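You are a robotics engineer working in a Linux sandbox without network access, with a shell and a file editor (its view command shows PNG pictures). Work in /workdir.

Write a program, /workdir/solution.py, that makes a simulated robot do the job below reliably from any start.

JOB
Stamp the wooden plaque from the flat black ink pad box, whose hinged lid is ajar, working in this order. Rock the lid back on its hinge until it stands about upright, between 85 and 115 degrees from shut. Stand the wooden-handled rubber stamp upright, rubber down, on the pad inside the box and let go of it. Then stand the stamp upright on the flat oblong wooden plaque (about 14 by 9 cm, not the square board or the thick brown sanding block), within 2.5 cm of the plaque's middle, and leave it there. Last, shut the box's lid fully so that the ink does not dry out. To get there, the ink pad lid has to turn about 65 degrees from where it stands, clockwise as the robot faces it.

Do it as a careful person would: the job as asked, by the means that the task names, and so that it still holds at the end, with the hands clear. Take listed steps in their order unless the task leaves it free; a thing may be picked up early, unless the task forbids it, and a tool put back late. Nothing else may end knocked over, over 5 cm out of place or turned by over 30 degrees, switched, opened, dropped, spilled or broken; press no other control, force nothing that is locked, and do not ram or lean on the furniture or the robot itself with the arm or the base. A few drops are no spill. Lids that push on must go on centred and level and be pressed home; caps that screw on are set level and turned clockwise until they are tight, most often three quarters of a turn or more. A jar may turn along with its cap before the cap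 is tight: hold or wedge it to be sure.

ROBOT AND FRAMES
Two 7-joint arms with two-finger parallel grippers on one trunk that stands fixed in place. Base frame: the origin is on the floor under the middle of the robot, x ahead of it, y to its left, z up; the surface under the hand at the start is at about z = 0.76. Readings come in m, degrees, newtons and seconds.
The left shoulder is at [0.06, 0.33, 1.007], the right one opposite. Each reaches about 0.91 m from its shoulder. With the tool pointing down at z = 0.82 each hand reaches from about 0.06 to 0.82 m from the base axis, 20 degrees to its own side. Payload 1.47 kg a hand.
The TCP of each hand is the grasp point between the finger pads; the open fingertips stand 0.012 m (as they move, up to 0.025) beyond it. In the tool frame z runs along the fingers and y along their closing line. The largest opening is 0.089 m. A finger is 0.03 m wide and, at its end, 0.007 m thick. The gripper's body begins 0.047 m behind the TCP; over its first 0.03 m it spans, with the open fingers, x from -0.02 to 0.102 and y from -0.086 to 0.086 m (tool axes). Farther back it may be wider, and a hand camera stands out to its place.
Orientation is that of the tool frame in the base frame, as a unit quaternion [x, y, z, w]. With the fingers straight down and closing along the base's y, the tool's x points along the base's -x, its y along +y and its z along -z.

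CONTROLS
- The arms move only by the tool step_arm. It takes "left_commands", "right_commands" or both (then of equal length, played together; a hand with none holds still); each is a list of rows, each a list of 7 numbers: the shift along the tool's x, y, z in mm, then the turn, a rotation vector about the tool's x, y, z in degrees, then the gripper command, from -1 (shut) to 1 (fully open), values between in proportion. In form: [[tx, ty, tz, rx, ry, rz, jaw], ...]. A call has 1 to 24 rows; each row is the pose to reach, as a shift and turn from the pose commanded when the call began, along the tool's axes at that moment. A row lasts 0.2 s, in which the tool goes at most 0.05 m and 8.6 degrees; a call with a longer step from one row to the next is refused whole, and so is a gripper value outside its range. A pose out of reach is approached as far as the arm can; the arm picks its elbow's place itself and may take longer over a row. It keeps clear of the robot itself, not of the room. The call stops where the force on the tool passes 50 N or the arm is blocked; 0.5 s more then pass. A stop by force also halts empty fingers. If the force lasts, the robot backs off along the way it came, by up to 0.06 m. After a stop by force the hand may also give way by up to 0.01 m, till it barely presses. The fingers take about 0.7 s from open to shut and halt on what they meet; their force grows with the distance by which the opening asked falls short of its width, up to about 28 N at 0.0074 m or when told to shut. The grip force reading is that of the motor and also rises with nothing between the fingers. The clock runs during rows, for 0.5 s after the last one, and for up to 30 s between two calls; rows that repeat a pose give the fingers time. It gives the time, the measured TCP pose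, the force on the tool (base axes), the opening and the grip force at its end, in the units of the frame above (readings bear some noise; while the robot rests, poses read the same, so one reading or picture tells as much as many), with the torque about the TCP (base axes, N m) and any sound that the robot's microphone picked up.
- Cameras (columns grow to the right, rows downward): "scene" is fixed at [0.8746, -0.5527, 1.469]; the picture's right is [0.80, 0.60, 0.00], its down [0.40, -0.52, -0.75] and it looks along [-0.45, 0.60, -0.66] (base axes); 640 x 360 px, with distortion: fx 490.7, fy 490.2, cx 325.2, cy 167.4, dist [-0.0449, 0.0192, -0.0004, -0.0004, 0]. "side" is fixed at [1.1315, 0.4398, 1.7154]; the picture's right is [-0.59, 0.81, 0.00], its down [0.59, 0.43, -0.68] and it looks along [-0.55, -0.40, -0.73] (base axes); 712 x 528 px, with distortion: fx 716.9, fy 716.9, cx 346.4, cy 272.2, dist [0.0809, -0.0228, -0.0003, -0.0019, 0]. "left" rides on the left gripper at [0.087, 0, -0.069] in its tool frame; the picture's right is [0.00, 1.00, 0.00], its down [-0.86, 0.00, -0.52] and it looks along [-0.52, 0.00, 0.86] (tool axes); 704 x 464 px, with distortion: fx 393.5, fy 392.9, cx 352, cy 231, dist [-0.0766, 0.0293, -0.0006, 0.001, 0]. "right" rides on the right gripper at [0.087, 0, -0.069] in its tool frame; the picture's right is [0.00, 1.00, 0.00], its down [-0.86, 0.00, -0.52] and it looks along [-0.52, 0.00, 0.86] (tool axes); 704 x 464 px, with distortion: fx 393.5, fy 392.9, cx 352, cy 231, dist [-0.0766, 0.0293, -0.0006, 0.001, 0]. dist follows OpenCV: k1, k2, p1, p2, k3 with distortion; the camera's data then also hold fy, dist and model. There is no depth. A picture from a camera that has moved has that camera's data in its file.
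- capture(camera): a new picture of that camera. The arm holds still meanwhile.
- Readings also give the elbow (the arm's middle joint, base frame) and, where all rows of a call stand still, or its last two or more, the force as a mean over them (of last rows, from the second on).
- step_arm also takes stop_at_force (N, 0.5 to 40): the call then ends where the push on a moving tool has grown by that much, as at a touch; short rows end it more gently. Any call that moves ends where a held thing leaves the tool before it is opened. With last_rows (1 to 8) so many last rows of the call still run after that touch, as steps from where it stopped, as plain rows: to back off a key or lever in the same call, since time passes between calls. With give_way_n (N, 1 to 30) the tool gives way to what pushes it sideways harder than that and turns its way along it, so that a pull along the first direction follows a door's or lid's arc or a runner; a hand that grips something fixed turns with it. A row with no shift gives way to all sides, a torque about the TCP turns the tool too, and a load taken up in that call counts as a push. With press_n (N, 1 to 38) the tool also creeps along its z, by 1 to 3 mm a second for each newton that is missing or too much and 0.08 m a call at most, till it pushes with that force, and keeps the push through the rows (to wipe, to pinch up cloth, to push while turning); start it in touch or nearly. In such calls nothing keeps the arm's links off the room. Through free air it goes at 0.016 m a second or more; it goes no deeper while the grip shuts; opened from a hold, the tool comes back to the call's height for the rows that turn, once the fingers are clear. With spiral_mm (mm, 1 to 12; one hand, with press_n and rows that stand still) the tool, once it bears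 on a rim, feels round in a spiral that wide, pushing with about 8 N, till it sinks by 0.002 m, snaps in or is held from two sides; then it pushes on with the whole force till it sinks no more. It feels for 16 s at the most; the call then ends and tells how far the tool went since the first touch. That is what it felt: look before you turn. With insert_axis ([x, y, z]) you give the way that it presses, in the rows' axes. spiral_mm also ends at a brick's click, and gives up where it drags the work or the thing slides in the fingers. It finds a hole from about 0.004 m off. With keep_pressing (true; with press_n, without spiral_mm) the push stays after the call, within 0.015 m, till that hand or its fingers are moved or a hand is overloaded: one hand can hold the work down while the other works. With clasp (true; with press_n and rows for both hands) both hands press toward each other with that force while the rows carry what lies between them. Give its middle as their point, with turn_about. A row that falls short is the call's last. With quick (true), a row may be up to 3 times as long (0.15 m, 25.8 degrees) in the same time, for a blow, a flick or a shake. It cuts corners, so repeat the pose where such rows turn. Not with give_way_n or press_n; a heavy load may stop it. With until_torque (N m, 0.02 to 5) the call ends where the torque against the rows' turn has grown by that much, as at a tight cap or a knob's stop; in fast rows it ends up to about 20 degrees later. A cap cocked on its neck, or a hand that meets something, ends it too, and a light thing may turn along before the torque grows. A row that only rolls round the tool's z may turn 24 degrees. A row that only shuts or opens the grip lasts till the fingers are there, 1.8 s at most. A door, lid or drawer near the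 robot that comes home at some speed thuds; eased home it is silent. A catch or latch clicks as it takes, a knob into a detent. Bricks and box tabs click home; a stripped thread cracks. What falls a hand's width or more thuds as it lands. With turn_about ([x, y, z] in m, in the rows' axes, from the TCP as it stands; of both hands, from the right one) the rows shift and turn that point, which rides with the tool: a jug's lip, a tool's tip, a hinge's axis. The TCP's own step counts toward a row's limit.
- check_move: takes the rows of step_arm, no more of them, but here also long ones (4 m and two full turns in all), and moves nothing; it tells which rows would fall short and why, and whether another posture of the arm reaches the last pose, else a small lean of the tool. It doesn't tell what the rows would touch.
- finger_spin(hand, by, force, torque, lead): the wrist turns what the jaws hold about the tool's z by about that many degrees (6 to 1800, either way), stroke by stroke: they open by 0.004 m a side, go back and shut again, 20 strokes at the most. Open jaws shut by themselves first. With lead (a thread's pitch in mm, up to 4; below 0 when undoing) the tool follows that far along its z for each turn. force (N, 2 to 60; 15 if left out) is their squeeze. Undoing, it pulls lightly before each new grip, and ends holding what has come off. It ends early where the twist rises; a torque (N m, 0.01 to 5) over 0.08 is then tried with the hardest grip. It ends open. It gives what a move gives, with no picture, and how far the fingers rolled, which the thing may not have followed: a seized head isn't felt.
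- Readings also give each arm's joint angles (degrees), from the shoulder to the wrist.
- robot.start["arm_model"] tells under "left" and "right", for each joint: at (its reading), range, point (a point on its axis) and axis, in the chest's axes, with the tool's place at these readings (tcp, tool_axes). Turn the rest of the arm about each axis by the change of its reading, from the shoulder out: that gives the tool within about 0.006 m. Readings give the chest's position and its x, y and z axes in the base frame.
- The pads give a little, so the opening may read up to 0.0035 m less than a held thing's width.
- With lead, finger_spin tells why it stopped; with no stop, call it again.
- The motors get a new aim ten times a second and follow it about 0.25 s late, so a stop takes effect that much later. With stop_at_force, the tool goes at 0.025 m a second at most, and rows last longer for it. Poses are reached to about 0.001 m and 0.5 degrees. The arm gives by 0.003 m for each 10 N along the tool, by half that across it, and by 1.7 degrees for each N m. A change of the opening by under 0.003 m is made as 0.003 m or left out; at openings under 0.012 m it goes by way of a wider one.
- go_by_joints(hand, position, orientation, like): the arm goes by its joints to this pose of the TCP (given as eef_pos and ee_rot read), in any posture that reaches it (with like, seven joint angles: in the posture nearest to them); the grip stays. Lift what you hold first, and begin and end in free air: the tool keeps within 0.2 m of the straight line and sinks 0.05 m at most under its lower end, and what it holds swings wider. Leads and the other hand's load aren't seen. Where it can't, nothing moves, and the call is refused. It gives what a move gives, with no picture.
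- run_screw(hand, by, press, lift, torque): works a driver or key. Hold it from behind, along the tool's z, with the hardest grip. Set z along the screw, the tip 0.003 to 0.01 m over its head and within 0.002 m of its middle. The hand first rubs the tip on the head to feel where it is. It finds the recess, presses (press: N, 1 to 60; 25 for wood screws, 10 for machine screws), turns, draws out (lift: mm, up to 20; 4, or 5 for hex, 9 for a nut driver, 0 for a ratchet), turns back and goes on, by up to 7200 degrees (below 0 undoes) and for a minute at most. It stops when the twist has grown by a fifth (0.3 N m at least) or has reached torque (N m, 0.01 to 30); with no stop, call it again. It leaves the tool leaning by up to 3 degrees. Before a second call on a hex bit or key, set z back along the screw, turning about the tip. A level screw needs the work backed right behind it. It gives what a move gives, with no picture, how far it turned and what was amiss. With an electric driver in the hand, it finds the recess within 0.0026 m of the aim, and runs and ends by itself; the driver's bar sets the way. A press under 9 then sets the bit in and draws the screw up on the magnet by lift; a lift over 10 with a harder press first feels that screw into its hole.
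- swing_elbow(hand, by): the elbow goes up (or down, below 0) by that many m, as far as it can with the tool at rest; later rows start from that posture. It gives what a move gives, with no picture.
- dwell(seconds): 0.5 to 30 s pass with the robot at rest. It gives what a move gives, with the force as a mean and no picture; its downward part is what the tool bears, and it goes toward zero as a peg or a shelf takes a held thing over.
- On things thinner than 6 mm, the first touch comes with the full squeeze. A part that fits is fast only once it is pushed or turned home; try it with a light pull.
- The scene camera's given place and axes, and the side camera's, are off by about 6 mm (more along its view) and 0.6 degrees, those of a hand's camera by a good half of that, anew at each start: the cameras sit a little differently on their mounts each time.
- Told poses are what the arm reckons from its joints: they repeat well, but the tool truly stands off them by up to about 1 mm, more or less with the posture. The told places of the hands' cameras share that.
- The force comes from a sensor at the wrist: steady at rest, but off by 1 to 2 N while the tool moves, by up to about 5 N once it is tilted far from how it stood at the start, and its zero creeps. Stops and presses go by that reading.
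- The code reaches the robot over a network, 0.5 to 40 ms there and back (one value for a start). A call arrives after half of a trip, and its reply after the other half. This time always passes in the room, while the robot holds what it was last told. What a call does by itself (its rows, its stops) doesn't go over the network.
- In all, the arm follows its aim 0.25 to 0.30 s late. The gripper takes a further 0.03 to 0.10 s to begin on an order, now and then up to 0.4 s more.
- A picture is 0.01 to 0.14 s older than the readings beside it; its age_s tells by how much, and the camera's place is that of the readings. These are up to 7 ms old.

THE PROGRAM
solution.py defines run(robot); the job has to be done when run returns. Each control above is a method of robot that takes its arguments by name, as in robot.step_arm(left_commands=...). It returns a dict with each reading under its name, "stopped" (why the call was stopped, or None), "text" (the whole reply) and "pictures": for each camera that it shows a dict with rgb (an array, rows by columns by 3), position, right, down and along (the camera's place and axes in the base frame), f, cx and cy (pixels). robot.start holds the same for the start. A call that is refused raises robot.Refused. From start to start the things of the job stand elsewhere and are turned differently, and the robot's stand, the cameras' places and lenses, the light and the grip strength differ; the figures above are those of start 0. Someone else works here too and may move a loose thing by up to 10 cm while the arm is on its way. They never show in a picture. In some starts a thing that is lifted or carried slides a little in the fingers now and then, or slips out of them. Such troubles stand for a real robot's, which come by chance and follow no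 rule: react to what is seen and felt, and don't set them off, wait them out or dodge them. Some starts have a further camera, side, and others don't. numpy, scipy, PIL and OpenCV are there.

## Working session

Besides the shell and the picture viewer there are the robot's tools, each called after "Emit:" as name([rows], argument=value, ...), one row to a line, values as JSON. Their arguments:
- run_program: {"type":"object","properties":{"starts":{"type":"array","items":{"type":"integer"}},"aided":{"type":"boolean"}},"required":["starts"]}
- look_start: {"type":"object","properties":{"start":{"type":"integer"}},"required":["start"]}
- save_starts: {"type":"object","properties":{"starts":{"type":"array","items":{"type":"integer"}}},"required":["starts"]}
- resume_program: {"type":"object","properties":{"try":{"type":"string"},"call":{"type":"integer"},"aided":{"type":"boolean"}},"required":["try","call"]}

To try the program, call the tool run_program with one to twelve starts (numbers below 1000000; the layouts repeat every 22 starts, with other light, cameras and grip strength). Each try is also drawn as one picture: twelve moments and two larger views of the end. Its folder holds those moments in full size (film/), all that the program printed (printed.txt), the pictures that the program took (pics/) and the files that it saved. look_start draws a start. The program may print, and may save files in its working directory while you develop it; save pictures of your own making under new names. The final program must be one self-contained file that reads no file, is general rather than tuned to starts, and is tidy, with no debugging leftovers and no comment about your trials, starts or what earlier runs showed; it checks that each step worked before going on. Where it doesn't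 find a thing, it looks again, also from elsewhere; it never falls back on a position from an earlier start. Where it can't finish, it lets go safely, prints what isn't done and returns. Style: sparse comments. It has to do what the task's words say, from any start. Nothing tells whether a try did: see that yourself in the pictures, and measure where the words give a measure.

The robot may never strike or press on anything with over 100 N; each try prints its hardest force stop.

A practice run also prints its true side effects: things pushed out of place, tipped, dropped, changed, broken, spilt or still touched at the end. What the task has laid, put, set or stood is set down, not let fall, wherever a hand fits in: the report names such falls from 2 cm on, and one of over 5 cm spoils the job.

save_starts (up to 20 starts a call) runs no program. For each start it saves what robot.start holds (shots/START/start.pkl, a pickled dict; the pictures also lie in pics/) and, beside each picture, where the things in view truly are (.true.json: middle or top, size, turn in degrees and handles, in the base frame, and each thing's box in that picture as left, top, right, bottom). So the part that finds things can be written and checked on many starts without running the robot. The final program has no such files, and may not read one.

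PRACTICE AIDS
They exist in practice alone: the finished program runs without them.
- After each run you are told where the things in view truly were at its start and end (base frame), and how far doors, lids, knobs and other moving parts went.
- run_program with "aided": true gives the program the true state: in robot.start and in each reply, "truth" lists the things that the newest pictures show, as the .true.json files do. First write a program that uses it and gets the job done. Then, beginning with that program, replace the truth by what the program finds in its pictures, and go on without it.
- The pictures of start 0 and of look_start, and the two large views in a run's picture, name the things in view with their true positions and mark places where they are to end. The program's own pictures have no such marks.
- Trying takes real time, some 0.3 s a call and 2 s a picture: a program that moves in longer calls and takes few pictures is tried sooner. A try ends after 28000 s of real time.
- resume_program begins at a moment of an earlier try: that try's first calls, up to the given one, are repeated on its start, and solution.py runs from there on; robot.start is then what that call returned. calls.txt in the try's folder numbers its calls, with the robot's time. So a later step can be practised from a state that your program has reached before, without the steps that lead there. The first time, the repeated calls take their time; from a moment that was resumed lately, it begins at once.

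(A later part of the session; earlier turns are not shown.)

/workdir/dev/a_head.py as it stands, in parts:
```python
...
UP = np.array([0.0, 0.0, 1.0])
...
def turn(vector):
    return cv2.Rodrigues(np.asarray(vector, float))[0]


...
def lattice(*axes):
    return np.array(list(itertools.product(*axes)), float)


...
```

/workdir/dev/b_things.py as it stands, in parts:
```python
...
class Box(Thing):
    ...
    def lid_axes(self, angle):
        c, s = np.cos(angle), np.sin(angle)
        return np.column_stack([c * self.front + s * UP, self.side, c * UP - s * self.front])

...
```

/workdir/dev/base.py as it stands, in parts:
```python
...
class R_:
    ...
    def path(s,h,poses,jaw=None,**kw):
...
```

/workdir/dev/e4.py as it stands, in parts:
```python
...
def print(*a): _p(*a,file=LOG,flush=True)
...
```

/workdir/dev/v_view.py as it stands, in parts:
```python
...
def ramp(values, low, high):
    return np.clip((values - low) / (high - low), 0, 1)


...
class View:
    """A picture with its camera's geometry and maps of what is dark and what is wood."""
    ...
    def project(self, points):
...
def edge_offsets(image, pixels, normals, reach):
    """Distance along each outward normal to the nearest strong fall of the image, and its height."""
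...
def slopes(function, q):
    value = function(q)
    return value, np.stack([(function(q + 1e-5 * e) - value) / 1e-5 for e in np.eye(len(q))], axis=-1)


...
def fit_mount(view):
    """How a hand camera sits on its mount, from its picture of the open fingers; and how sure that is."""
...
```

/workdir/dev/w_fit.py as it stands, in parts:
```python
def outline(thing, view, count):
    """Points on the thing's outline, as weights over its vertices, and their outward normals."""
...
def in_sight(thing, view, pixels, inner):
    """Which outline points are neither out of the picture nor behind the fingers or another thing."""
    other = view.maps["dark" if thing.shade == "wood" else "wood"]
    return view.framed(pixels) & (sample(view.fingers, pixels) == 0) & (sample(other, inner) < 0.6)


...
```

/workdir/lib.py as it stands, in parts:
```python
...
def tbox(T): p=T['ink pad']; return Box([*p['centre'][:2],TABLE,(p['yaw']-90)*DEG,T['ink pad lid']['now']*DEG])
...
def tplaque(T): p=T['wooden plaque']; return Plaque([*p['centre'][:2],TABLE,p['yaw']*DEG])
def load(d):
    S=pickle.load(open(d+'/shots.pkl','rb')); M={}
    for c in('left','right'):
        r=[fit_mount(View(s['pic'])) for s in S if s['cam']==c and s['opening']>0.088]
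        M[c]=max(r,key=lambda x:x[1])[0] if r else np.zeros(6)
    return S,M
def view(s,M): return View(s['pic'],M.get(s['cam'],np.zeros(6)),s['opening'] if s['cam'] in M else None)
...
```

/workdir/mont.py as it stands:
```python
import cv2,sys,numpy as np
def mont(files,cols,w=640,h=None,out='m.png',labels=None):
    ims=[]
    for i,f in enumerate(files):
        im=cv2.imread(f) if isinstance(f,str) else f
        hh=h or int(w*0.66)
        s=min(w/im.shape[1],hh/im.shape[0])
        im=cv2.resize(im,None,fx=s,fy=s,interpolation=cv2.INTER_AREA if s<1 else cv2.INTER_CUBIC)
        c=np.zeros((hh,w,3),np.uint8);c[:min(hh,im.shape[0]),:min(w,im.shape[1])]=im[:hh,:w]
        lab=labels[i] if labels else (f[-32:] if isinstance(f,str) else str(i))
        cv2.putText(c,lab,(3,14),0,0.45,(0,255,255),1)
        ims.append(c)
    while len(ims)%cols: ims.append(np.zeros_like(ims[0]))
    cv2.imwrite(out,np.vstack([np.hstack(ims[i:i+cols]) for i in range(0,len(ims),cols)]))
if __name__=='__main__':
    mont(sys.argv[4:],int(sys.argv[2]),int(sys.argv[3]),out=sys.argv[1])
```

```bash
cd /workdir; cat dev/e4.py dev/v_view.py dev/w_fit.py lib.py ev1.py ev2.py
```

```text
import pickle
CAMERA_PLACE=np.array([0.087,0,-0.069])
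TR={}; SH=[]; LAST={}
LOG=open('log.txt','w')
_p=print
def print(*a): _p(*a,file=LOG,flush=True)
def dbg(*a): print(*a)
def note(x):
    o=x.reading if isinstance(x,Arm) else x
    if isinstance(x,Arm): LAST[x.name]=x.opening
    old={k:TR.get(k) for k in ('rubber stamp','ink pad','wooden plaque')}
    for t in o.get('truth',[]):
        if 'centre' in t: TR[t['name']]=t
    for k in ('ink pad','wooden plaque'):
        if old[k] and apart(old[k]['centre'],TR[k]['centre'])>0.004: print('   MOVED',k,old[k]['centre'],old[k]['yaw'],TR[k]['centre'],TR[k]['yaw'])
    if 'heard' in o: print('   heard',o['heard'])
def tbox(): p=TR['ink pad']; return Box([*p['centre'][:2],TABLE,(p['yaw']-90)*DEG,TR['ink pad lid']['now']*DEG])
def tstamp(): p=TR['rubber stamp']; return Stamp([*p['centre'][:2],p['centre'][2]-0.034,p['yaw']*DEG,0,0])
def tplaque(): p=TR['wooden plaque']; return Plaque([*p['centre'][:2],TABLE,p['yaw']*DEG])
def run(robot):
    np.set_printoptions(precision=4,suppress=True)
    arms=[Arm(robot,'left'),Arm(robot,'right')]; note(robot.start)
    def cap(c,tag):
        o=robot.capture(camera=c); note(o); SH.append(dict(cam=c,pic=o['pictures'][c],truth=dict(TR),tag=tag,opening=LAST.get(c,0.0889),pose=[(a.position,a.axes,a.opening) for a in arms]))
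    def show(arm,tag):
        print(tag,arm.reading['time_s'],arm.name,arm.position,arm.force,arm.opening,'lid',TR['ink pad lid']['now'],TR['ink pad']['centre'],TR['ink pad']['yaw'],'stamp',TR['rubber stamp']['centre'],TR['rubber stamp']['tilt'],TR['rubber stamp']['yaw'])
    def take(opts):
        for o in opts:
            arm=o[1]
            [a.park() for a in arms if a is not arm]
            if arm.travel(o[2]): return o
        raise GiveUp('no way')
    def look(t,d,tag,toward=None,slant=0):
        o=take(viewpoints(arms,t,d,toward,slant)); o[1].set_opening(0.089); cap(o[1].name,tag)
    def lid(end):
        for k in range(3):
            box=tbox(); c,arm,poses=take(lid_strokes(arms,box,end,tstamp().blocks()))
            cap(arm.name,'lid hover')
            if apart(box.foot,tbox().foot)<0.004: break
        print('lid cost',c,poses[0][1][:,2],poses[0][1][:,0])
        arm.set_opening(0); arm.move(*poses[1],step=0.005,stop_at_force=4); arm.follow(arm.through(poses[2:3],step=0.004)+poses[3:]); show(arm,'lid')
        if end<10*DEG:
            arm.move(arm.position-UP*0.014,step=0.0006,stop_at_force=3); show(arm,'pressed')
        else: arm.move(arm.position+box.front*0.015,step=0.01)
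        arm.rise(); show(arm,'up')
    def transfer(target,strict):
        for k in range(4):
            st=tstamp(); box=tbox(); t=target(); yaw=t.yaw+(np.pi/2 if strict else 0)
            opts=[]
            for c,arm,R0,R1 in transfers(arms,st,t.top,yaw,strict,box.blocks()[1:]):
                g=grip_pose(st.knob,R0); e=grip_pose(t.top+UP*Stamp.KNOB_AT,R1)
                load=(np.vstack(st.parts())[::3]-g[0])@R0
                up=raised(g,CARRY-st.foot[2]); route=carry_route(arm,up,raised(e,CARRY-t.top[2]),load,box,lambda P:(P[:,0]<0.43)*1.)
                opts.append((c,arm,[raised(g,0.07),g,up]+route+[e]))
            c,arm,W=take(opts); arm.set_opening(GRIP_OPENING); cap(arm.name,'stamp hover')
            if apart(st.foot,tstamp().foot)>0.004: print('   MOVED stamp',st.foot,tstamp().foot); continue
            print('transfer cost',c,W[0][1][:,2],W[-1][1][:,2],[w[0].round(2).tolist() for w in W[2:-1]])
            arm.move(*W[1],step=0.005,stop_at_force=4); arm.set_opening(0); show(arm,'grip')
            if arm.opening<0.02: arm.set_opening(GRIP_OPENING); arm.rise(); cap(arm.name,'missed'); continue
            s=arm.move(*W[2],step=0.008); show(arm,'lifted'); cap(arm.name,'held')
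            for w in W[3:-1]:
                if not s: s=arm.follow(arm.through([w],step=0.02,swing=5*DEG)); show(arm,'carried')
            cap(arm.name,'over')
            if s or arm.opening<0.02:
                print('LOST'); arm.set_opening(GRIP_OPENING); arm.rise(); cap(arm.name,'lost'); cap('scene','lost'); show(arm,'lost')
                if TR['rubber stamp']['tilt']>15: raise GiveUp('fell')
                continue
            d=(target().top-t.top); arm.move(W[-2][0]+d,step=0.01)
            arm.move(W[-1][0]+d-UP*0.008,step=0.0015,stop_at_force=3); show(arm,'down')
            arm.set_opening(GRIP_OPENING); arm.move(arm.position+UP*0.07,step=0.015); cap(arm.name,'left it'); show(arm,'left it')
            return
    try:
        for a in arms:
            y=a.outward*0.24; a.travel([(np.array([0.53,y,1.12]),tool_axes(0,20*DEG))])
        for c in robot.start['pictures']: cap(c,'survey')
        b=tbox(); look(b.foot+UP*0.025,0.26,'box look',b.yaw,25*DEG)
        lid(LID_OPEN)
        b=tbox(); look(b.foot+UP*0.035,0.27,'open look',b.yaw,25*DEG); cap('scene','open')
        look(tstamp().foot+UP*0.03,0.24,'stamp look')
        transfer(tbox,True); cap('scene','inked')
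        look(tplaque().foot,0.27,'plaque look')
        transfer(tplaque,False)
        look(tplaque().foot+UP*0.03,0.25,'stamped look',bearing(arms[0].shoulder*[1,0,1]-tplaque().foot),30*DEG)
        lid(5*DEG)
        b=tbox(); look(b.foot+UP*0.01,0.24,'shut look',b.yaw+np.pi/2,30*DEG); cap('scene','end')
    except GiveUp as e: print('GIVEUP',e)
    pickle.dump(SH,open('shots.pkl','wb'))
# ---------------------------------------------------------------- seeing

CAMERA_PLACE = np.array([0.087, 0.0, -0.069])
CAMERA_AXES = np.array([[0, 1, 0], [-0.8556, 0, -0.5177], [-0.5177, 0, 0.8556]]).T
# Outline of one open finger in the tool frame: pairs of ends, listed with the finger to their right.
FINGER_EDGES = 0.001 * np.array([
    [(15, 47.5, 10.9), (15, 51.5, 10.9)], [(15, 52.1, 10), (15, 52.2, -3)], [(15, 53.2, -9), (15, 53.3, -24)],
    [(-11, 44.5, 10.7), (10, 44.5, 10.75)], [(-14.4, 44.5, -16), (-14.15, 44.5, 6)]])


def ramp(values, low, high):
    return np.clip((values - low) / (high - low), 0, 1)


def sample(image, pixels):
    flat = pixels.reshape(-1, pixels.shape[-2], 2).astype(np.float32)
    values = cv2.remap(image, flat, None, cv2.INTER_LINEAR, borderMode=cv2.BORDER_REPLICATE)
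    return values.reshape(pixels.shape[:-1] + image.shape[2:])


class View:
    """A picture with its camera's geometry and maps of what is dark and what is wood."""

    def __init__(self, picture, mount=np.zeros(6), opening=None):
        self.picture, self.opening = picture, opening
        self.told_axes = np.column_stack([picture[key] for key in ("right", "down", "along")])
        self.correct(mount)
        rgb = cv2.GaussianBlur(np.float32(picture["rgb"]), (0, 0), 0.8)
        self.size = np.array(rgb.shape[1::-1])
        pixels = self.project(lattice(np.arange(0.4, 0.95, 0.01), np.arange(-0.6, 0.6, 0.01), (TABLE,)))
        pixels = pixels[self.framed(pixels)]
        colours = sample(rgb, pixels) if len(pixels) > 200 else rgb[::8, ::8].reshape(-1, 3)
        colours = colours[colours[:, 2] >= np.percentile(colours[:, 2], 55)]
        self.colour = rgb / np.float32(np.median(colours, axis=0) + 1)
        red, blue = self.colour[..., 0], self.colour[..., 2]
        self.warmth = (red - blue) / (red + 0.15)
        self.maps = {"wood": ramp(self.warmth, 0.08, 0.20) * ramp(red, 0.22, 0.40)}
        self.maps["dark"] = (1 - ramp(red, 0.36, 0.60)) * (1 - self.maps["wood"])
        self.steps = {"wood": 4 * np.clip(self.warmth, 0, 0.26), "dark": -2 * np.minimum(red, 0.9)}
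        self.fingers = np.zeros(red.shape, np.uint8)
        if opening is not None:
            self.cover_fingers()

    def correct(self, mount):
        self.place = self.picture["position"] + self.told_axes @ mount[:3]
        self.axes = self.told_axes @ turn(mount[3:])

    def from_tool(self, points):
        return self.picture["position"] + (points - CAMERA_PLACE) @ CAMERA_AXES @ self.told_axes.T

    def project(self, points):
        local = (points - self.place) @ self.axes
        depth = np.maximum(local[..., 2], 0.01)
        x, y = np.clip(local[..., 0] / depth, -2, 2), np.clip(local[..., 1] / depth, -2, 2)
        k1, k2, p1, p2, k3 = self.picture.get("dist", np.zeros(5))
        r = x * x + y * y
        bounded = np.minimum(r, 1.3)
        gain = 1 + bounded * (k1 + bounded * (k2 + bounded * k3))
        f = self.picture["f"]
        u = f * (x * gain + 2 * p1 * x * y + p2 * (r + 2 * x * x))
        v = self.picture.get("fy", f) * (y * gain + 2 * p2 * x * y + p1 * (r + 2 * y * y))
        return np.stack([u + self.picture["cx"], v + self.picture["cy"]], axis=-1)

    def framed(self, pixels):
        return ((pixels > 3) & (pixels < self.size - 4)).all(axis=-1)

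    def paint(self, mask, points):
        cv2.fillConvexPoly(mask, cv2.convexHull(np.int32(self.project(points).round())), 1)

    def cover_fingers(self):
        half, tip = self.opening / 2, fingertip(self.opening)
        for sign in (-1, 1):
            for outer, front, back in ((0.009, 0, 0.045), (0.017, 0.02, 0.045), (0.024, 0.038, 0.07),
                                       (0.04, 0.05, 0.07)):
                corners = lattice((-0.016, 0.016), (sign * half, sign * (half + outer)), (tip - front, tip - back))
                self.paint(self.fingers, self.from_tool(corners))
        self.fingers = cv2.dilate(self.fingers, np.ones((9, 9), np.uint8))


def edge_offsets(image, pixels, normals, reach):
    """Distance along each outward normal to the nearest strong fall of the image, and its height."""
    steps = np.arange(-reach - 3, reach + 4)
    profile = sample(image, pixels[:, None] + steps[:, None] * normals[:, None])
    fall = (profile[:, :-4] + profile[:, 1:-3] - profile[:, 3:-1] - profile[:, 4:]) / 2
    if fall.ndim == 3:
        fall = np.linalg.norm(fall, axis=2)
    middle = fall[:, 1:-1]
    peaks = (middle >= fall[:, :-2]) & (middle >= fall[:, 2:])
    best = np.argmax(np.minimum(middle, 0.8) * peaks * np.exp(-0.7 * (steps[3:-3] / reach) ** 2), axis=1)
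    rows = np.arange(len(pixels))
    before, at, after = (fall[rows, best + k] for k in range(3))
    fraction = np.clip(0.5 * (after - before) / np.maximum(2 * at - before - after, 1e-6), -0.5, 0.5)
    return best - reach + fraction, at * peaks[rows, best]


def slopes(function, q):
    value = function(q)
    return value, np.stack([(function(q + 1e-5 * e) - value) / 1e-5 for e in np.eye(len(q))], axis=-1)


def finger_outline(view):
    along = np.linspace(0, 1, 10)[:, None, None]
    points, normals = [], []
    for sign in (-1, 1):
        edges = FINGER_EDGES * [1, sign, 1]
        ends = view.project(view.from_tool(edges))
        run = ends[:, 1] - ends[:, 0]
        normal = sign * run[:, ::-1] * [1, -1] / np.linalg.norm(run, axis=1, keepdims=True)
        points.append((edges[:, 0] * (1 - along) + edges[:, 1] * along).reshape(-1, 3))
        normals.append(np.tile(normal, (len(along), 1)))
    return view.from_tool(np.vstack(points)), np.vstack(normals)


def fit_mount(view):
    """How a hand camera sits on its mount, from its picture of the open fingers; and how sure that is."""
    def pixels_at(mount):
        view.correct(mount)
        return view.project(points)

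    mount = np.zeros(6)
    view.correct(mount)
    points, normals = finger_outline(view)
    image = -2 * np.minimum(view.colour[..., 0], 0.8)
    shifts = lattice(range(-32, 33, 2), range(-32, 33, 2))
    shifted = view.project(points) + shifts[:, None]
    contrast = sample(image, shifted - 4 * normals) - sample(image, shifted + 4 * normals)
    depth = np.median((points - view.place) @ view.axes[:, 2])
    mount[:2] = -shifts[contrast.mean(axis=1).argmax()] * depth / view.picture["f"]
    prior = np.diag(np.array([0.002] * 3 + [0.3 * DEG] * 3) ** -2.0)
    for reach in (10, 8, 5, 3, 3):
        pixels, change = slopes(pixels_at, mount)
        offsets, heights = edge_offsets(image, pixels, normals, reach)
        weights = ramp(heights, 0.15, 0.5) / (1 + (3 * offsets / reach) ** 2) * view.framed(pixels)
        J = np.einsum("ni,nik->nk", normals, change)
        mount = mount + np.linalg.solve(J.T * weights @ J + prior, J.T * weights @ offsets - prior @ mount)
    view.correct(mount)
    return mount, np.mean((np.abs(offsets) < 1) & (heights > 0.3))


def outline(thing, view, count):
    """Points on the thing's outline, as weights over its vertices, and their outward normals."""
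    parts = thing.parts()
    pixels = view.project(np.vstack(parts))
    hulls, first = [], 0
    for part in parts:
        ring = first + cv2.convexHull(np.float32(pixels[first:first + len(part)]), returnPoints=False).ravel()
        run = pixels[np.roll(ring, -1)] - pixels[ring]
        length = np.linalg.norm(run, axis=1) + 1e-9
        hulls.append((ring, length, run[:, ::-1] * [1, -1] / length[:, None]))
        first += len(part)
    spacing = sum(length.sum() for _, length, _ in hulls) / count
    weights, normals = [], []
    for ring, length, normal in hulls:
        place = np.interp(np.arange(spacing / 2, length.sum(), spacing), np.r_[0, np.cumsum(length)],
                          np.arange(len(ring) + 1))
        edge = np.minimum(place.astype(int), len(ring) - 1)
        mix = np.zeros((len(edge), len(pixels)))
        mix[np.arange(len(edge)), ring[edge]] = 1 - (place - edge)
        mix[np.arange(len(edge)), np.roll(ring, -1)[edge]] += place - edge
        beyond = mix @ pixels + normal[edge]
        keep = np.ones(len(edge), bool)
        for other, _, sides in hulls:
            if other is not ring:
                keep &= (beyond @ sides.T - (pixels[other] * sides).sum(axis=1)).max(axis=1) > 0
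        weights.append(mix[keep])
        normals.append(normal[edge][keep])
    return np.vstack(weights), np.vstack(normals)


def in_sight(thing, view, pixels, inner):
    """Which outline points are neither out of the picture nor behind the fingers or another thing."""
    other = view.maps["dark" if thing.shade == "wood" else "wood"]
    return view.framed(pixels) & (sample(view.fingers, pixels) == 0) & (sample(other, inner) < 0.6)


def edge_evidence(thing, view, pixels, normals, reach):
    offsets, heights = edge_offsets(view.steps[thing.shade], pixels, normals, reach)
    strengths = ramp(heights, 0.15, 0.4)
    if isinstance(thing, Stamp):
        # Against other wood there is only a change of tone to go by.
        on_wood = sample(view.maps["wood"], pixels + (reach + 2) * normals) > 0.7
        tone_offsets, tone_heights = edge_offsets(view.colour, pixels, normals, reach)
        use_tone = on_wood & (strengths < 0.5)
        offsets = np.where(use_tone, tone_offsets, offsets)
        strengths = np.where(use_tone, 0.9 * ramp(tone_heights, 0.03, 0.12), strengths)
    return offsets, strengths


def pixels_per_metre(view, point):
    return view.picture["f"] / max(0.05, (point - view.place) @ view.axes[:, 2])


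def agreement(thing, view, least_seen=0.7):
    """From 0 to 1: how much of the thing's outline the picture bears out."""
    mix, normals = outline(thing, view, 200)
    pixels = view.project(mix @ np.vstack(thing.parts()))
    seen = in_sight(thing, view, pixels, pixels - 3 * normals)
    offsets, strengths = edge_evidence(thing, view, pixels, normals, 3)
    slack = max(1.0, 0.0007 * pixels_per_metre(view, thing.foot))
    filled = ramp(sample(view.maps[thing.shade], pixels - 3 * normals), 0.2, 0.6)
    support = filled * (0.2 + 0.8 * strengths * (1 - ramp(np.abs(offsets), slack, 2 * slack)))
    return support[seen].sum() / max(seen.sum(), least_seen * len(seen))


def refine(thing, views, spread):
    """Pull the outline onto the pictures' edges; spread says how far each parameter may stray."""
    kind, start = type(thing), thing.q
    prior = np.diag((np.array(spread) + 1e-6) ** -2.0)
    for reach in (0.008, 0.008, 0.005, 0.004, 0.003, 0.002, 0.002, 0.002):
        matrix, vector = prior.copy(), prior @ (start - thing.q)
        for view in views:
            mix, normals = outline(thing, view, 200)
            pixels, change = slopes(lambda q: view.project(mix @ np.vstack(kind(q).parts())), thing.q)
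            span = max(2, round(reach * pixels_per_metre(view, thing.foot)))
            offsets, weights = edge_evidence(thing, view, pixels, normals, span)
            edges = pixels + offsets[:, None] * normals
            weights = weights * in_sight(thing, view, edges, edges - 3 * normals) / (1 + (2.5 * offsets / span) ** 2)
            J = np.einsum("ni,nik->nk", normals, change)
            matrix += 0.3 * J.T * weights @ J
            vector += 0.3 * J.T * weights @ offsets
        thing = kind(thing.q + np.linalg.solve(matrix, vector))
    return thing


def sweep(shapes, view, low, high, count):
    """Slide the shapes, given at x = y = 0, over a rectangle of the table; the best distinct places."""
    kind = type(shapes[0])
    shade = view.maps[kind.shade]
    steps = np.arange(-4.5, 5) * kind.grain
    cell, found = 10 * kind.grain, []
    for middle in lattice(*(np.arange(a, b + cell / 2, cell) for a, b in zip(low[:2], high[:2])), (0,)):
        places = middle + lattice(steps, steps, (0,))
        margin = max(2, 0.8 * kind.grain * pixels_per_metre(view, middle + UP * TABLE))
        for shape in shapes:
            cores = view.project(places[:, None] + shape.cores)
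            likely = places[((sample(shade, cores) > 0.4) & view.framed(cores)).all(axis=1)]
            if not len(likely):
                continue
            mix, normals = outline(shape.moved(middle), view, 70)
            pixels = view.project(likely[:, None] + mix @ np.vstack(shape.parts()))
            inner, outer = pixels - margin * normals, pixels + margin * normals
            contrast = 1 - sample(shade, outer)
            if kind is Stamp:
                tone = np.linalg.norm(sample(view.colour, inner) - sample(view.colour, outer), axis=-1)
                contrast = np.maximum(contrast, 0.9 * ramp(tone, 0.04, 0.2))
            seen = in_sight(shape, view, pixels, inner)
            score = (sample(shade, inner) * (0.2 + 0.8 * contrast) * seen).sum(axis=1)
            score /= np.maximum(seen.sum(axis=1), 0.7 * seen.shape[1])
            found.append((score.max(), shape.moved(likely[score.argmax()])))
    best = []
    for score, thing in sorted(found, key=lambda f: -f[0]):
        if score < 0.3 or len(best) == count:
            break
        near = [other for other in best if apart(thing.foot, other.foot) < 0.035]
        if len(near) < 3 and not any(thing.resembles(other) for other in near):
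            best.append(thing)
    return best


import pickle,glob,json,sys,time,os
from mont import mont
def dbg(*a): pass
def note(*a): pass
for f in ('a_head','b_things','c_motion','d_plans','v_view','w_fit'):
    if os.path.exists(f'/workdir/dev/{f}.py'): exec(compile(open(f'/workdir/dev/{f}.py').read(),f,'exec'))
np.set_printoptions(precision=2,suppress=True,linewidth=160)
def tbox(T): p=T['ink pad']; return Box([*p['centre'][:2],TABLE,(p['yaw']-90)*DEG,T['ink pad lid']['now']*DEG])
def tstamp(T): p=T['rubber stamp']; return Stamp([*p['centre'][:2],p['centre'][2]-0.034,p['yaw']*DEG,0,0])
def tplaque(T): p=T['wooden plaque']; return Plaque([*p['centre'][:2],TABLE,p['yaw']*DEG])
def load(d):
    S=pickle.load(open(d+'/shots.pkl','rb')); M={}
    for c in('left','right'):
        r=[fit_mount(View(s['pic'])) for s in S if s['cam']==c and s['opening']>0.088]
        M[c]=max(r,key=lambda x:x[1])[0] if r else np.zeros(6)
    return S,M
def view(s,M): return View(s['pic'],M.get(s['cam'],np.zeros(6)),s['opening'] if s['cam'] in M else None)
def err(a,b):
    d=a.q-b.q; d[3]=wrap(d[3],2*np.pi if isinstance(a,Box) else np.pi); d[:3]*=1000; d[3:]/=DEG; return d
def draw(v,things,k=2,crop=None):
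    im=cv2.resize(v.picture['rgb'][:,:,::-1],None,fx=k,fy=k,interpolation=cv2.INTER_CUBIC)
    for t,col in zip(things,[(0,0,255),(0,255,0),(255,0,0),(255,0,255),(0,255,255),(255,255,0)]):
        mix,n=outline(t,v,300)
        for p in v.project(mix@np.vstack(t.parts())): cv2.circle(im,tuple(np.int32(((p+.5)*k-.5)*16).tolist()),12,col,-1,cv2.LINE_AA,4)
    if crop:
        m=np.int32(v.project(things[0].cores.mean(0))*k); m=np.clip(m,crop,np.array(im.shape[1::-1])-crop); im=im[m[1]-crop:m[1]+crop,m[0]-crop:m[0]+crop]
    return im
exec(open('lib.py').read())
from collections import defaultdict
E=defaultdict(list)
for d in sorted(glob.glob('runs/00[67]_*')):
    S,M=load(d)
    for s in S:
        if s['cam'] not in M: continue
        v=view(s,M); T=s['truth']; tag=s['tag']
        jobs=[]
        if tag in('box look','open look','lid hover','shut look'): jobs.append((tbox(T),[.02,.02,0,.3,.3]))
        if tag in('stamp look','stamp hover','left it','stamped look'): jobs.append((tstamp(T),[.02,.02,0,.3,0,0]))
        if tag in('plaque look','stamped look'): jobs.append((tplaque(T),[.02,.02,0,.3]))
        if tag in('over','left it'):
            onp=apart(tstamp(T).foot,tplaque(T).foot)<.05
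            jobs.append((tplaque(T),[.02,.02,0,.3]) if onp else (tbox(T),[.02,.02,0,.3,.3]))
        for t,sp in jobs:
            f=refine(t,[v],sp); key=(t.name,tag,'onplq' if t.name=='stamp' and apart(t.foot,tplaque(T).foot)<.05 else '')
            E[key].append([*err(f,t),agreement(f,v)])
for k in sorted(E):
    e=np.array(E[k]); print(k,len(e),'mean',e.mean(0),'max',np.abs(e).max(0)[:-1],'min',e[:,-1].min().round(2))
exec(open('lib.py').read())
ims=[];lab=[]
for d in sorted(glob.glob('runs/00[67]_*')):
    S,M=load(d)
    for c in M:
        r=[fit_mount(View(s['pic'])) for s in S if s['cam']==c and s['opening']>0.088]
        g=np.array([m for m,q in r if q>.6])*[1e3,1e3,1e3,57.3,57.3,57.3]
        print(d[9:],c,np.array([q for m,q in r]),M[c]*[1e3,1e3,1e3,57.3,57.3,57.3],g.std(0) if len(g) else '')
    for s in S:
        if s['cam'] not in M: continue
        T=s['truth']; tag=s['tag']
        if tag=='box look' and len(ims)<4 or tag=='shut look' and d[-1] in '56': t,sp=tbox(T),[.02,.02,0,.3,.3]
        elif tag=='plaque look' and d[-1] in '56': t,sp=tplaque(T),[.02,.02,0,.3]
        elif tag=='stamped look' and d[-1] in '5683': t,sp=tstamp(T),[.02,.02,0,.3,0,0]
        else: continue
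        v=view(s,M); f=refine(t,[v],sp); ims.append(draw(v,[f],*((4,230) if t.name=='stamp' else (2,230)))); lab.append(d[9:]+tag+'%.2f'%agreement(f,v)+str(err(f,t)[:2]))
mont(ims[:12],4,460,460,'m.png',lab)
```

```bash
cd /workdir; python - <<'E'
import re
s=open('lib.py').read()
old=s[s.index('def load(d):'):s.index('def view(s,M)')]
new='''def load(d):
    S=pickle.load(open(d+'/shots.pkl','rb')); M={}
    n=int(d.split('start')[-1]); st=pickle.load(open(f'/workdir/shots/{n}/start.pkl','rb')) if os.path.exists(f'/workdir/shots/{n}/start.pkl') else None
    for c in('left','right'):
        pics=[s['pic'] for s in S if s['cam']==c and s['opening']>0.088]+([st['pictures'][c]] if st else [])
        r=[fit_mount(View(p)) for p in pics]
        m,q=max(r,key=lambda x:x[1]); M[c]=m if q>.6 else np.zeros(6)
    return S,M
'''
open('lib.py','w').write(s.replace(old,new))
s=open('ev2.py').read()
s=s.replace("        g=np.array([m for m,q in r if q>.6])*[1e3,1e3,1e3,57.3,57.3,57.3]\n","        g=np.array([m for m,q in r if q>.6]).reshape(-1,6)*[1e3,1e3,1e3,57.3,57.3,57.3]\n")
open('ev2.py','w').write(s)
E
python ev2.py && python ev1.py
```

```text
start4 left [0.2  0.91 0.85 0.78 0.98] [-1.58 -1.02  3.21  0.1  -0.14  0.19] [0.1  0.08 0.03 0.04 0.06 0.  ]
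start4 right [0.2  0.68 0.79 0.98 1.  ] [-2.    0.64 -2.49 -0.1  -0.18  0.18] [0.06 0.03 0.02 0.05 0.03 0.03]
start11 left [0.17 0.55 1.   1.   0.29 0.34] [ 0.51  0.93 -6.23  0.14  0.18  0.07] [0.09 0.02 0.02 0.   0.05 0.  ]
start11 right [0.2  0.11 0.06 0.08] [-0.56  0.84 -5.06 -0.   -0.11  0.33] 
start13 left [0.45 0.57 0.52 0.87 0.97] [-2.05 -2.5  -1.42  0.41 -0.54 -0.12] [0.06 0.02 0.02 0.01 0.02 0.02]
start13 right [0.52 0.38 1.   0.47 0.5 ] [-0.08  0.77  3.49 -0.37  0.02 -0.32] [0. 0. 0. 0. 0. 0.]
start15 left [0.2  0.07 0.21 0.08 0.64 1.   0.5 ] [ 1.1   0.63  1.52  0.01  0.41 -0.1 ] [0.48 0.23 0.55 0.   0.07 0.31]
start15 right [0.2  0.94] [-1.36 -2.07 -6.65  0.48 -0.12 -0.04] [0. 0. 0. 0. 0. 0.]
start2 left [0.49 0.99] [-2.01 -0.69  1.09  0.1  -0.24  0.39] [0. 0. 0. 0. 0. 0.]
start2 right [0.52 0.86 0.89 0.86 0.5  1.  ] [ 0.97  1.1   0.05 -0.24  0.3  -0.07] [0.24 0.21 0.12 0.09 0.11 0.03]
start3 left [0.61 0.47 0.91 0.86 0.95 0.33 0.35] [ 0.62 -1.16  6.99 -0.33 -0.15 -0.35] [0.21 0.25 0.05 0.13 0.1  0.01]
start3 right [0.34 0.42] [ 1.31  0.12  6.04 -0.2  -0.24 -0.37] 
start5 left [0.2  0.81 0.6  0.46 0.82] [-1.89  3.54  3.64 -0.3  -0.12  0.14] [0.33 0.2  0.01 0.1  0.16 0.01]
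start5 right [0.2  1.   1.   0.88] [-2.06  1.16  0.44 -0.17 -0.52 -0.3 ] [0.1  0.04 0.01 0.01 0.05 0.02]
start6 left [0.2  0.81 0.77 0.91 0.96] [-0.96 -2.54  1.19  0.21 -0.2   0.1 ] [0.14 0.02 0.03 0.02 0.07 0.01]
start6 right [0.2  0.71 0.98 0.67 0.93] [-2.52  0.42 -4.39 -0.03 -0.52 -0.31] [0.19 0.12 0.07 0.06 0.08 0.03]
start8 left [0.5  0.68 0.64 0.52 0.98 0.49 0.97] [ 0.54  1.56 -0.27 -0.18  0.29 -0.14] [0.14 0.07 0.09 0.02 0.04 0.05]
start8 right [0.33 0.01 0.98] [-1.62  0.23  0.15 -0.04 -0.54 -0.47] [0. 0. 0. 0. 0. 0.]
('ink pad box', 'box look', '') 9 mean [-0.33  0.12 -0.   -0.16 -0.09  0.84] max [2.3  1.33 0.   0.76 0.37] min 0.75
('ink pad box', 'left it', '') 9 mean [-0.41  0.33 -0.   -0.02 -0.55  0.84] max [1.83 2.63 0.   0.36 1.49] min 0.71
('ink pad box', 'lid hover', '') 17 mean [-0.91  0.49 -0.   -0.15  0.16  0.71] max [2.74 3.11 0.   0.65 2.15] min 0.49
('ink pad box', 'open look', '') 9 mean [-0.22  0.24 -0.   -0.   -1.13  0.89] max [2.82 1.46 0.   0.37 1.81] min 0.66
('ink pad box', 'over', '') 11 mean [-1.25 -0.25 -0.   -0.04  0.98  0.63] max [10.3   1.85  0.    0.33  8.69] min 0.0
('ink pad box', 'shut look', '') 8 mean [-0.34  0.2  -0.   -0.06 -5.62  0.72] max [2.35 9.09 0.   0.76 9.09] min 0.62
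('plaque', 'left it', '') 9 mean [-1.15  0.59 -0.   -0.13  0.67] max [2.47 2.8  0.   0.56] min 0.57
('plaque', 'over', '') 9 mean [-1.25  0.03 -0.    0.05  0.65] max [2.94 1.24 0.   0.29] min 0.48
('plaque', 'plaque look', '') 9 mean [-1.18  0.77 -0.   -0.03  0.76] max [2.7  2.5  0.   0.25] min 0.65
('plaque', 'stamped look', '') 9 mean [ 0.38  0.61 -0.    0.13  0.67] max [1.35 1.8  0.   0.31] min 0.52
('stamp', 'left it', '') 9 mean [-0.83  0.26  0.   -0.04  0.   -0.    0.73] max [2.67 2.07 0.   0.53 0.   0.  ] min 0.55
('stamp', 'left it', 'onplq') 9 mean [-1.43 -0.6  -0.    0.52 -0.    0.    0.64] max [3.1  1.82 0.   6.42 0.   0.  ] min 0.55
('stamp', 'stamp hover', '') 20 mean [-0.96  0.15  0.    0.35  0.   -0.    0.79] max [2.62 2.47 0.   4.92 0.   0.  ] min 0.52
('stamp', 'stamp look', '') 9 mean [-0.42  0.32 -0.    0.    0.   -0.    0.96] max [1.23 1.45 0.   0.23 0.   0.  ] min 0.93
('stamp', 'stamped look', 'onplq') 9 mean [ 3.87 -0.17 -0.    1.1   0.   -0.    0.58] max [7.16 1.37 0.   7.49 0.   0.  ] min 0.49
```

View /workdir/m.png

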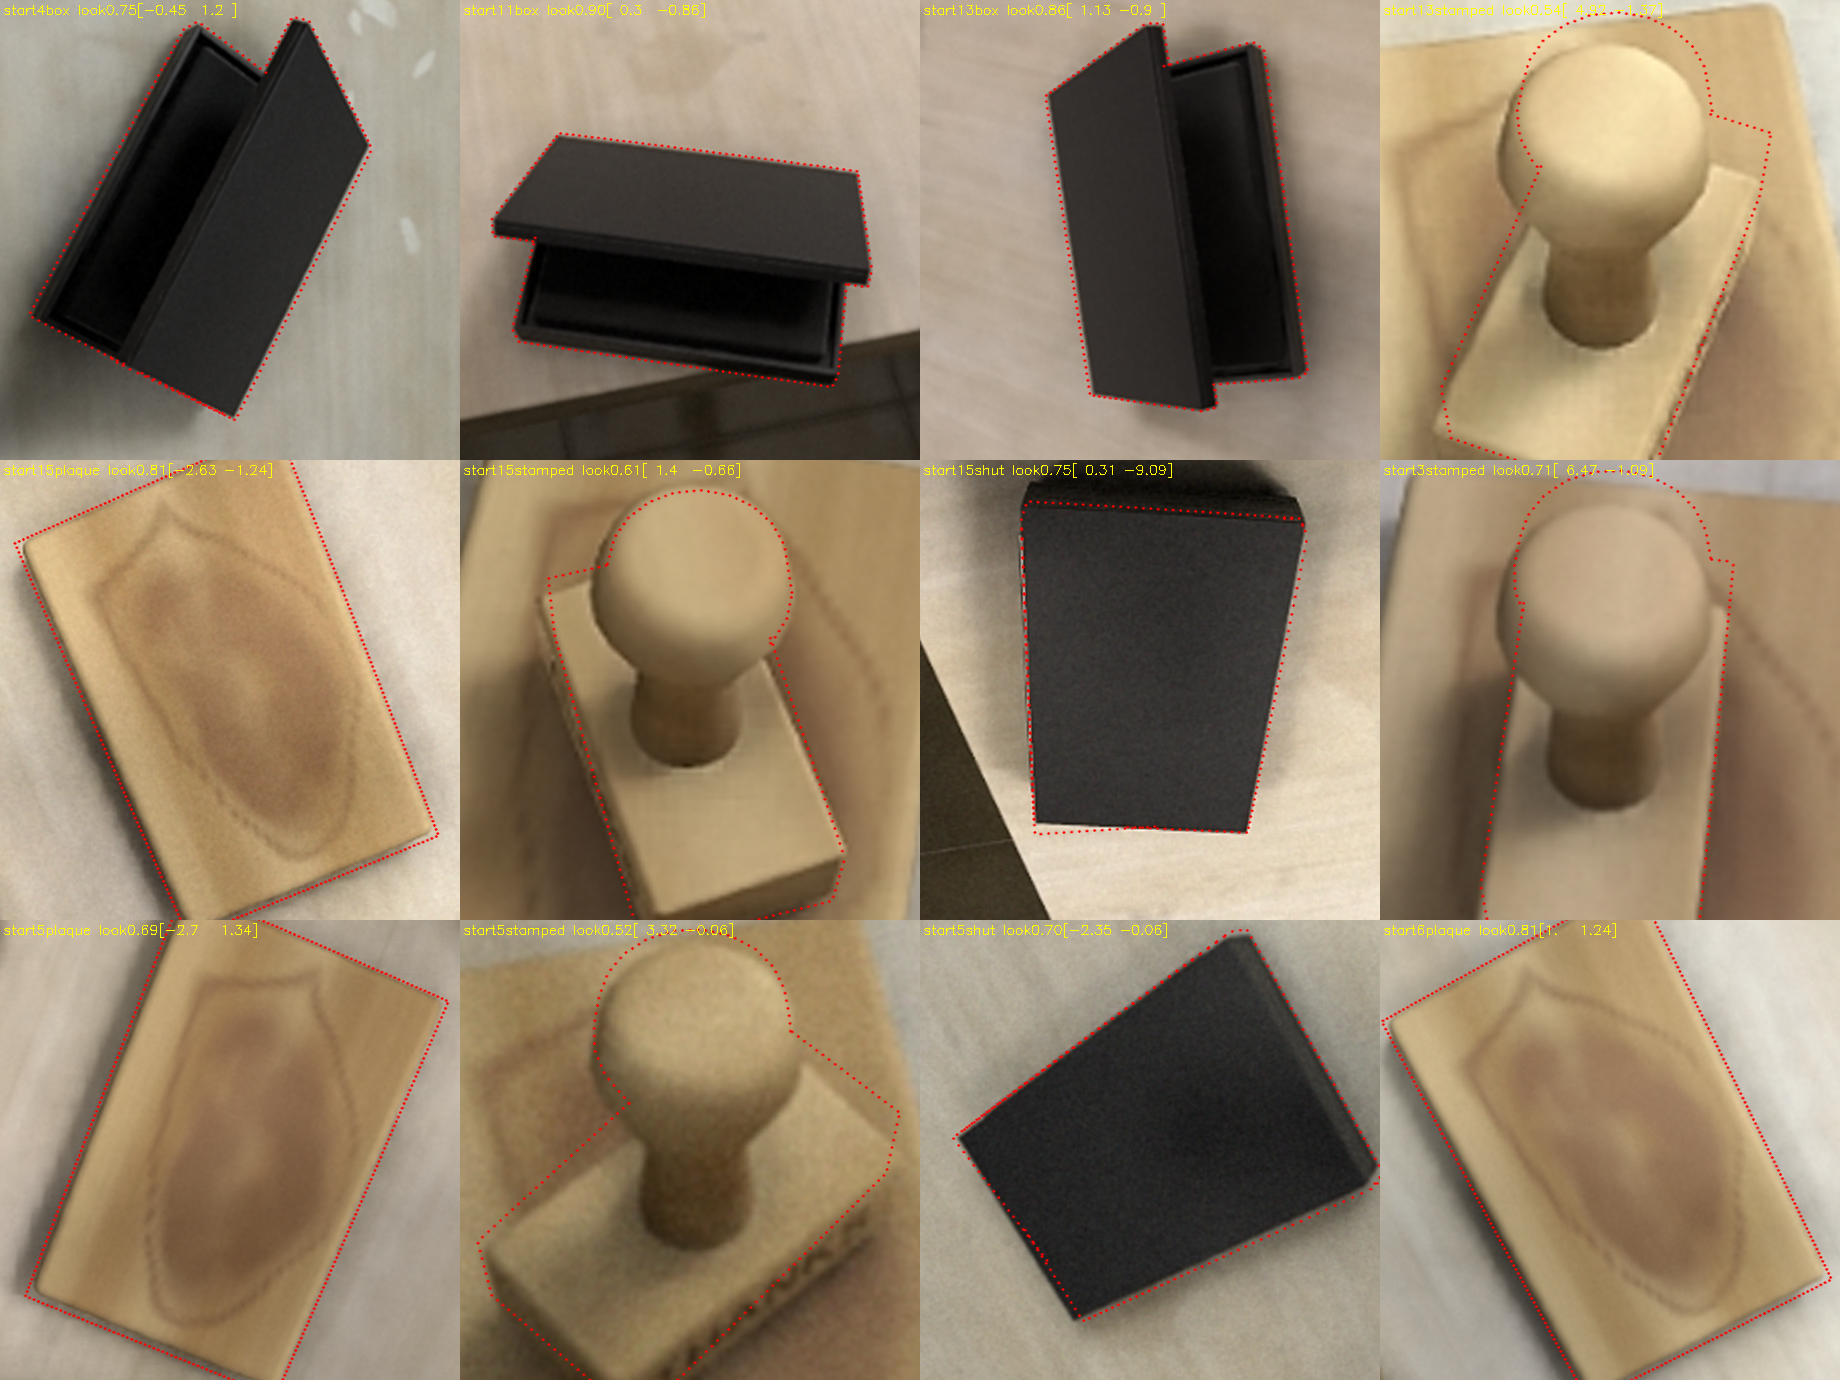

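```bash
cd /workdir; cat > ev3.py <<'E'
exec(open('lib.py').read())
# fit model dimensions with poses free
from scipy.optimize import minimize
D=[]
for d in sorted(glob.glob('runs/00[67]_*')):
    S,M=load(d)
    for s in S:
        if s['cam'] in M and s['tag'] in('box look','open look','shut look','plaque look','stamp look','stamped look'): D.append((s['tag'],view(s,M),s['truth']))
def joint(make,dim0,items,free):
    dim=np.array(dim0,float); qs=[q.copy() for v,q in items]
    for reach in (5,4,3,3,3,3):
        n=len(dim); N=n+len(items)*len(free); H=np.eye(N)*1e2; g=np.zeros(N); res=[]
        for i,((v,q0),q) in enumerate(zip(items,qs)):
            t=make(q,dim); mix,nor=outline(t,v,300)[:2]
            def f(x):
                qq=q.copy(); qq[free]=x[n:]; return v.project(mix@np.vstack(make(qq,x[:n]).parts()))
            px,ch=slopes(f,np.r_[dim,q[free]])
            off,h=edge_offsets(v.steps[t.shade],px,nor,reach); w=ramp(h,.15,.4)*in_sight(t,v,px,px-3*nor)/(1+(2*off/reach)**2)
            J=np.einsum('ni,nik->nk',nor,ch); idx=np.r_[np.arange(n),n+i*len(free)+np.arange(len(free))]
            H[np.ix_(idx,idx)]+=J.T*w@J; g[idx]+=J.T*w@off; res.append(np.sqrt((w*off**2).sum()/w.sum()))
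        x=np.linalg.solve(H,g); dim+=x[:n]
        for i,q in enumerate(qs): q[free]+=x[n+i*len(free):n+(i+1)*len(free)]
        print(dim*1000,np.mean(res))
class B2(Box):
    def blocks(s):
        a=s.lid_axes(s.angle); d=s.d; piv=s.foot-d[3]*s.front+d[4]*UP
        return [(s.foot+UP*d[2]/2,s.lid_axes(0),np.array([d[0],d[1],d[2]/2])),(piv+a@[d[3],0,d[5]],a,np.array([d[6],d[7],d[8]]))]
def mb(q,d): b=B2(q); b.d=d; return b
joint(mb,[.0375,.055,.012,.0355,.012,.00275,.0375,.055,.00275],[(v,tbox(T).q) for t,v,T in D if t in('box look','open look','shut look')],[0,1,3])
class P2(Plaque):
    def parts(s):
        d=s.d; return [s.foot+np.vstack([lattice((-d[0],d[0]),(-d[1],d[1]),(0,)),lattice((-d[2],d[2]),(-d[3],d[3]),(.014,))])@turn(UP*s.yaw).T]
def mp(q,d): b=P2(q); b.d=d; return b
joint(mp,[.07,.045,.07,.045],[(v,tplaque(T).q) for t,v,T in D if t in('plaque look','stamped look')],[0,1,3])
E
python ev3.py; python - <<'E'
import json,glob
t=json.load(open(glob.glob('/workdir/shots/0/**/*scene*.true.json',recursive=True)[0]))
for x in (t if isinstance(t,list) else t.get('things',t)): print(x)
E
```

```text
[35.66 54.66 11.31 36.2  12.18  3.18 35.94 54.53  2.71] 1.5135426796741809
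[35.52 54.59 11.23 36.46 11.68  3.69 35.84 54.69  2.45] 0.4401319978188752
[35.51 54.58 11.22 36.47 11.62  3.79 35.83 54.73  2.39] 0.3356339154823074
[35.51 54.58 11.2  36.47 11.63  3.8  35.83 54.73  2.36] 0.32921265250806075
[35.51 54.58 11.19 36.47 11.63  3.8  35.83 54.73  2.35] 0.3284276868438902
[35.52 54.58 11.19 36.46 11.64  3.79 35.83 54.73  2.35] 0.3275657289719494
[68.03 41.76 68.87 44.25] 1.7719395114076926
[67.89 40.42 68.84 44.26] 0.4154401038644737
[67.86 39.95 68.86 44.26] 0.37113516609023695
[67.85 39.79 68.86 44.26] 0.36934973668848275
[67.85 39.77 68.86 44.26] 0.3693469804146489
[67.85 39.76 68.86 44.26] 0.3694107679162044
{'name': 'ink pad lid', 'centre': [0.453, -0.165, 0.797], 'moves': 'turns', 'axis': [0.94, -0.33, 0.0], 'pivot': [0.444, -0.19, 0.772], 'now': 34.8, 'shut_open': [0.0, 180.0], 'box': [244, 208, 302, 279]}
{'name': 'rubber stamp', 'centre': [0.605, 0.152, 0.794], 'size': [0.06, 0.032, 0.068], 'yaw': -90.0, 'tilt': 0, 'foot_top_z': [0.76, 0.828], 'box': [418, 165, 446, 204]}
{'name': 'ink pad', 'centre': [0.456, -0.157, 0.767], 'size': [0.11, 0.075, 0.014], 'yaw': 161.0, 'tilt': 0, 'foot_top_z': [0.76, 0.774], 'box': [247, 242, 310, 283]}
{'name': 'wooden plaque', 'top': [0.75, 0.02, 0.774], 'size': [0.07, 0.07], 'yaw': 0.0}
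{'name': 'paint brush', 'centre': [0.5, -0.45, 0.767], 'size': [0.176, 0.041, 0.013], 'yaw': 0.0, 'tilt': 0, 'foot_top_z': [0.76, 0.773], 'handles': [[0.449, -0.45, 0.766]], 'box': [121, 353, 145, 363]}
{'name': 'square base board', 'centre': [0.5, -0.55, 0.766], 'size': [0.13, 0.13, 0.012], 'yaw': 0.0, 'tilt': 0, 'foot_top_z': [0.76, 0.772]}
{'name': 'index card', 'centre': [0.735, -0.406, 0.76], 'size': [0.127, 0.076, 0.0], 'yaw': 0.0, 'tilt': 0, 'foot_top_z': [0.76, 0.76]}
{'name': 'spring clamp', 'centre': [0.732, -0.504, 0.773], 'size': [0.152, 0.043, 0.023], 'yaw': 21.0, 'tilt': 1, 'foot_top_z': [0.759, 0.786], 'handles': [[0.705, -0.538, 0.772]]}
{'name': 'stir stick', 'centre': [0.738, -0.328, 0.761], 'size': [0.15, 0.018, 0.002], 'yaw': 14.0, 'tilt': 0, 'foot_top_z': [0.76, 0.762]}
{'name': 'small wooden block', 'centre': [0.7, 0.14, 0.765], 'size': [0.048, 0.016, 0.01], 'yaw': -12.0, 'tilt': 0, 'foot_top_z': [0.76, 0.769], 'box': [459, 205, 485, 225]}
{'name': 'small wooden block', 'centre': [0.705, 0.245, 0.765], 'size': [0.048, 0.016, 0.01], 'yaw': 80.0, 'tilt': 0, 'foot_top_z': [0.76, 0.769], 'box': [486, 178, 506, 196]}
{'name': 'small wooden block', 'centre': [0.738, 0.175, 0.765], 'size': [0.048, 0.016, 0.01], 'yaw': 8.0, 'tilt': 0, 'foot_top_z': [0.76, 0.769], 'box': [485, 205, 512, 222]}
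{'name': 'pencil', 'centre': [0.75, -0.63, 0.764], 'size': [0.172, 0.008, 0.008], 'yaw': 12.0, 'tilt': 0, 'foot_top_z': [0.76, 0.768]}
{'name': 'wooden plaque', 'centre': [0.75, 0.02, 0.767], 'size': [0.14, 0.09, 0.014], 'yaw': 0.0, 'tilt': 0, 'foot_top_z': [0.76, 0.774], 'box': [422, 232, 518, 306]}
{'name': 'wooden finial', 'centre': [0.79, 0.24, 0.785], 'size': [0.038, 0.038, 0.051], 'yaw': 0.0, 'tilt': 0, 'foot_top_z': [0.76, 0.811], 'box': [525, 187, 550, 214]}
{'name': 'small wooden block', 'centre': [0.795, 0.135, 0.765], 'size': [0.048, 0.016, 0.01], 'yaw': 30.0, 'tilt': 0, 'foot_top_z': [0.76, 0.769], 'box': [504, 233, 532, 245]}
```

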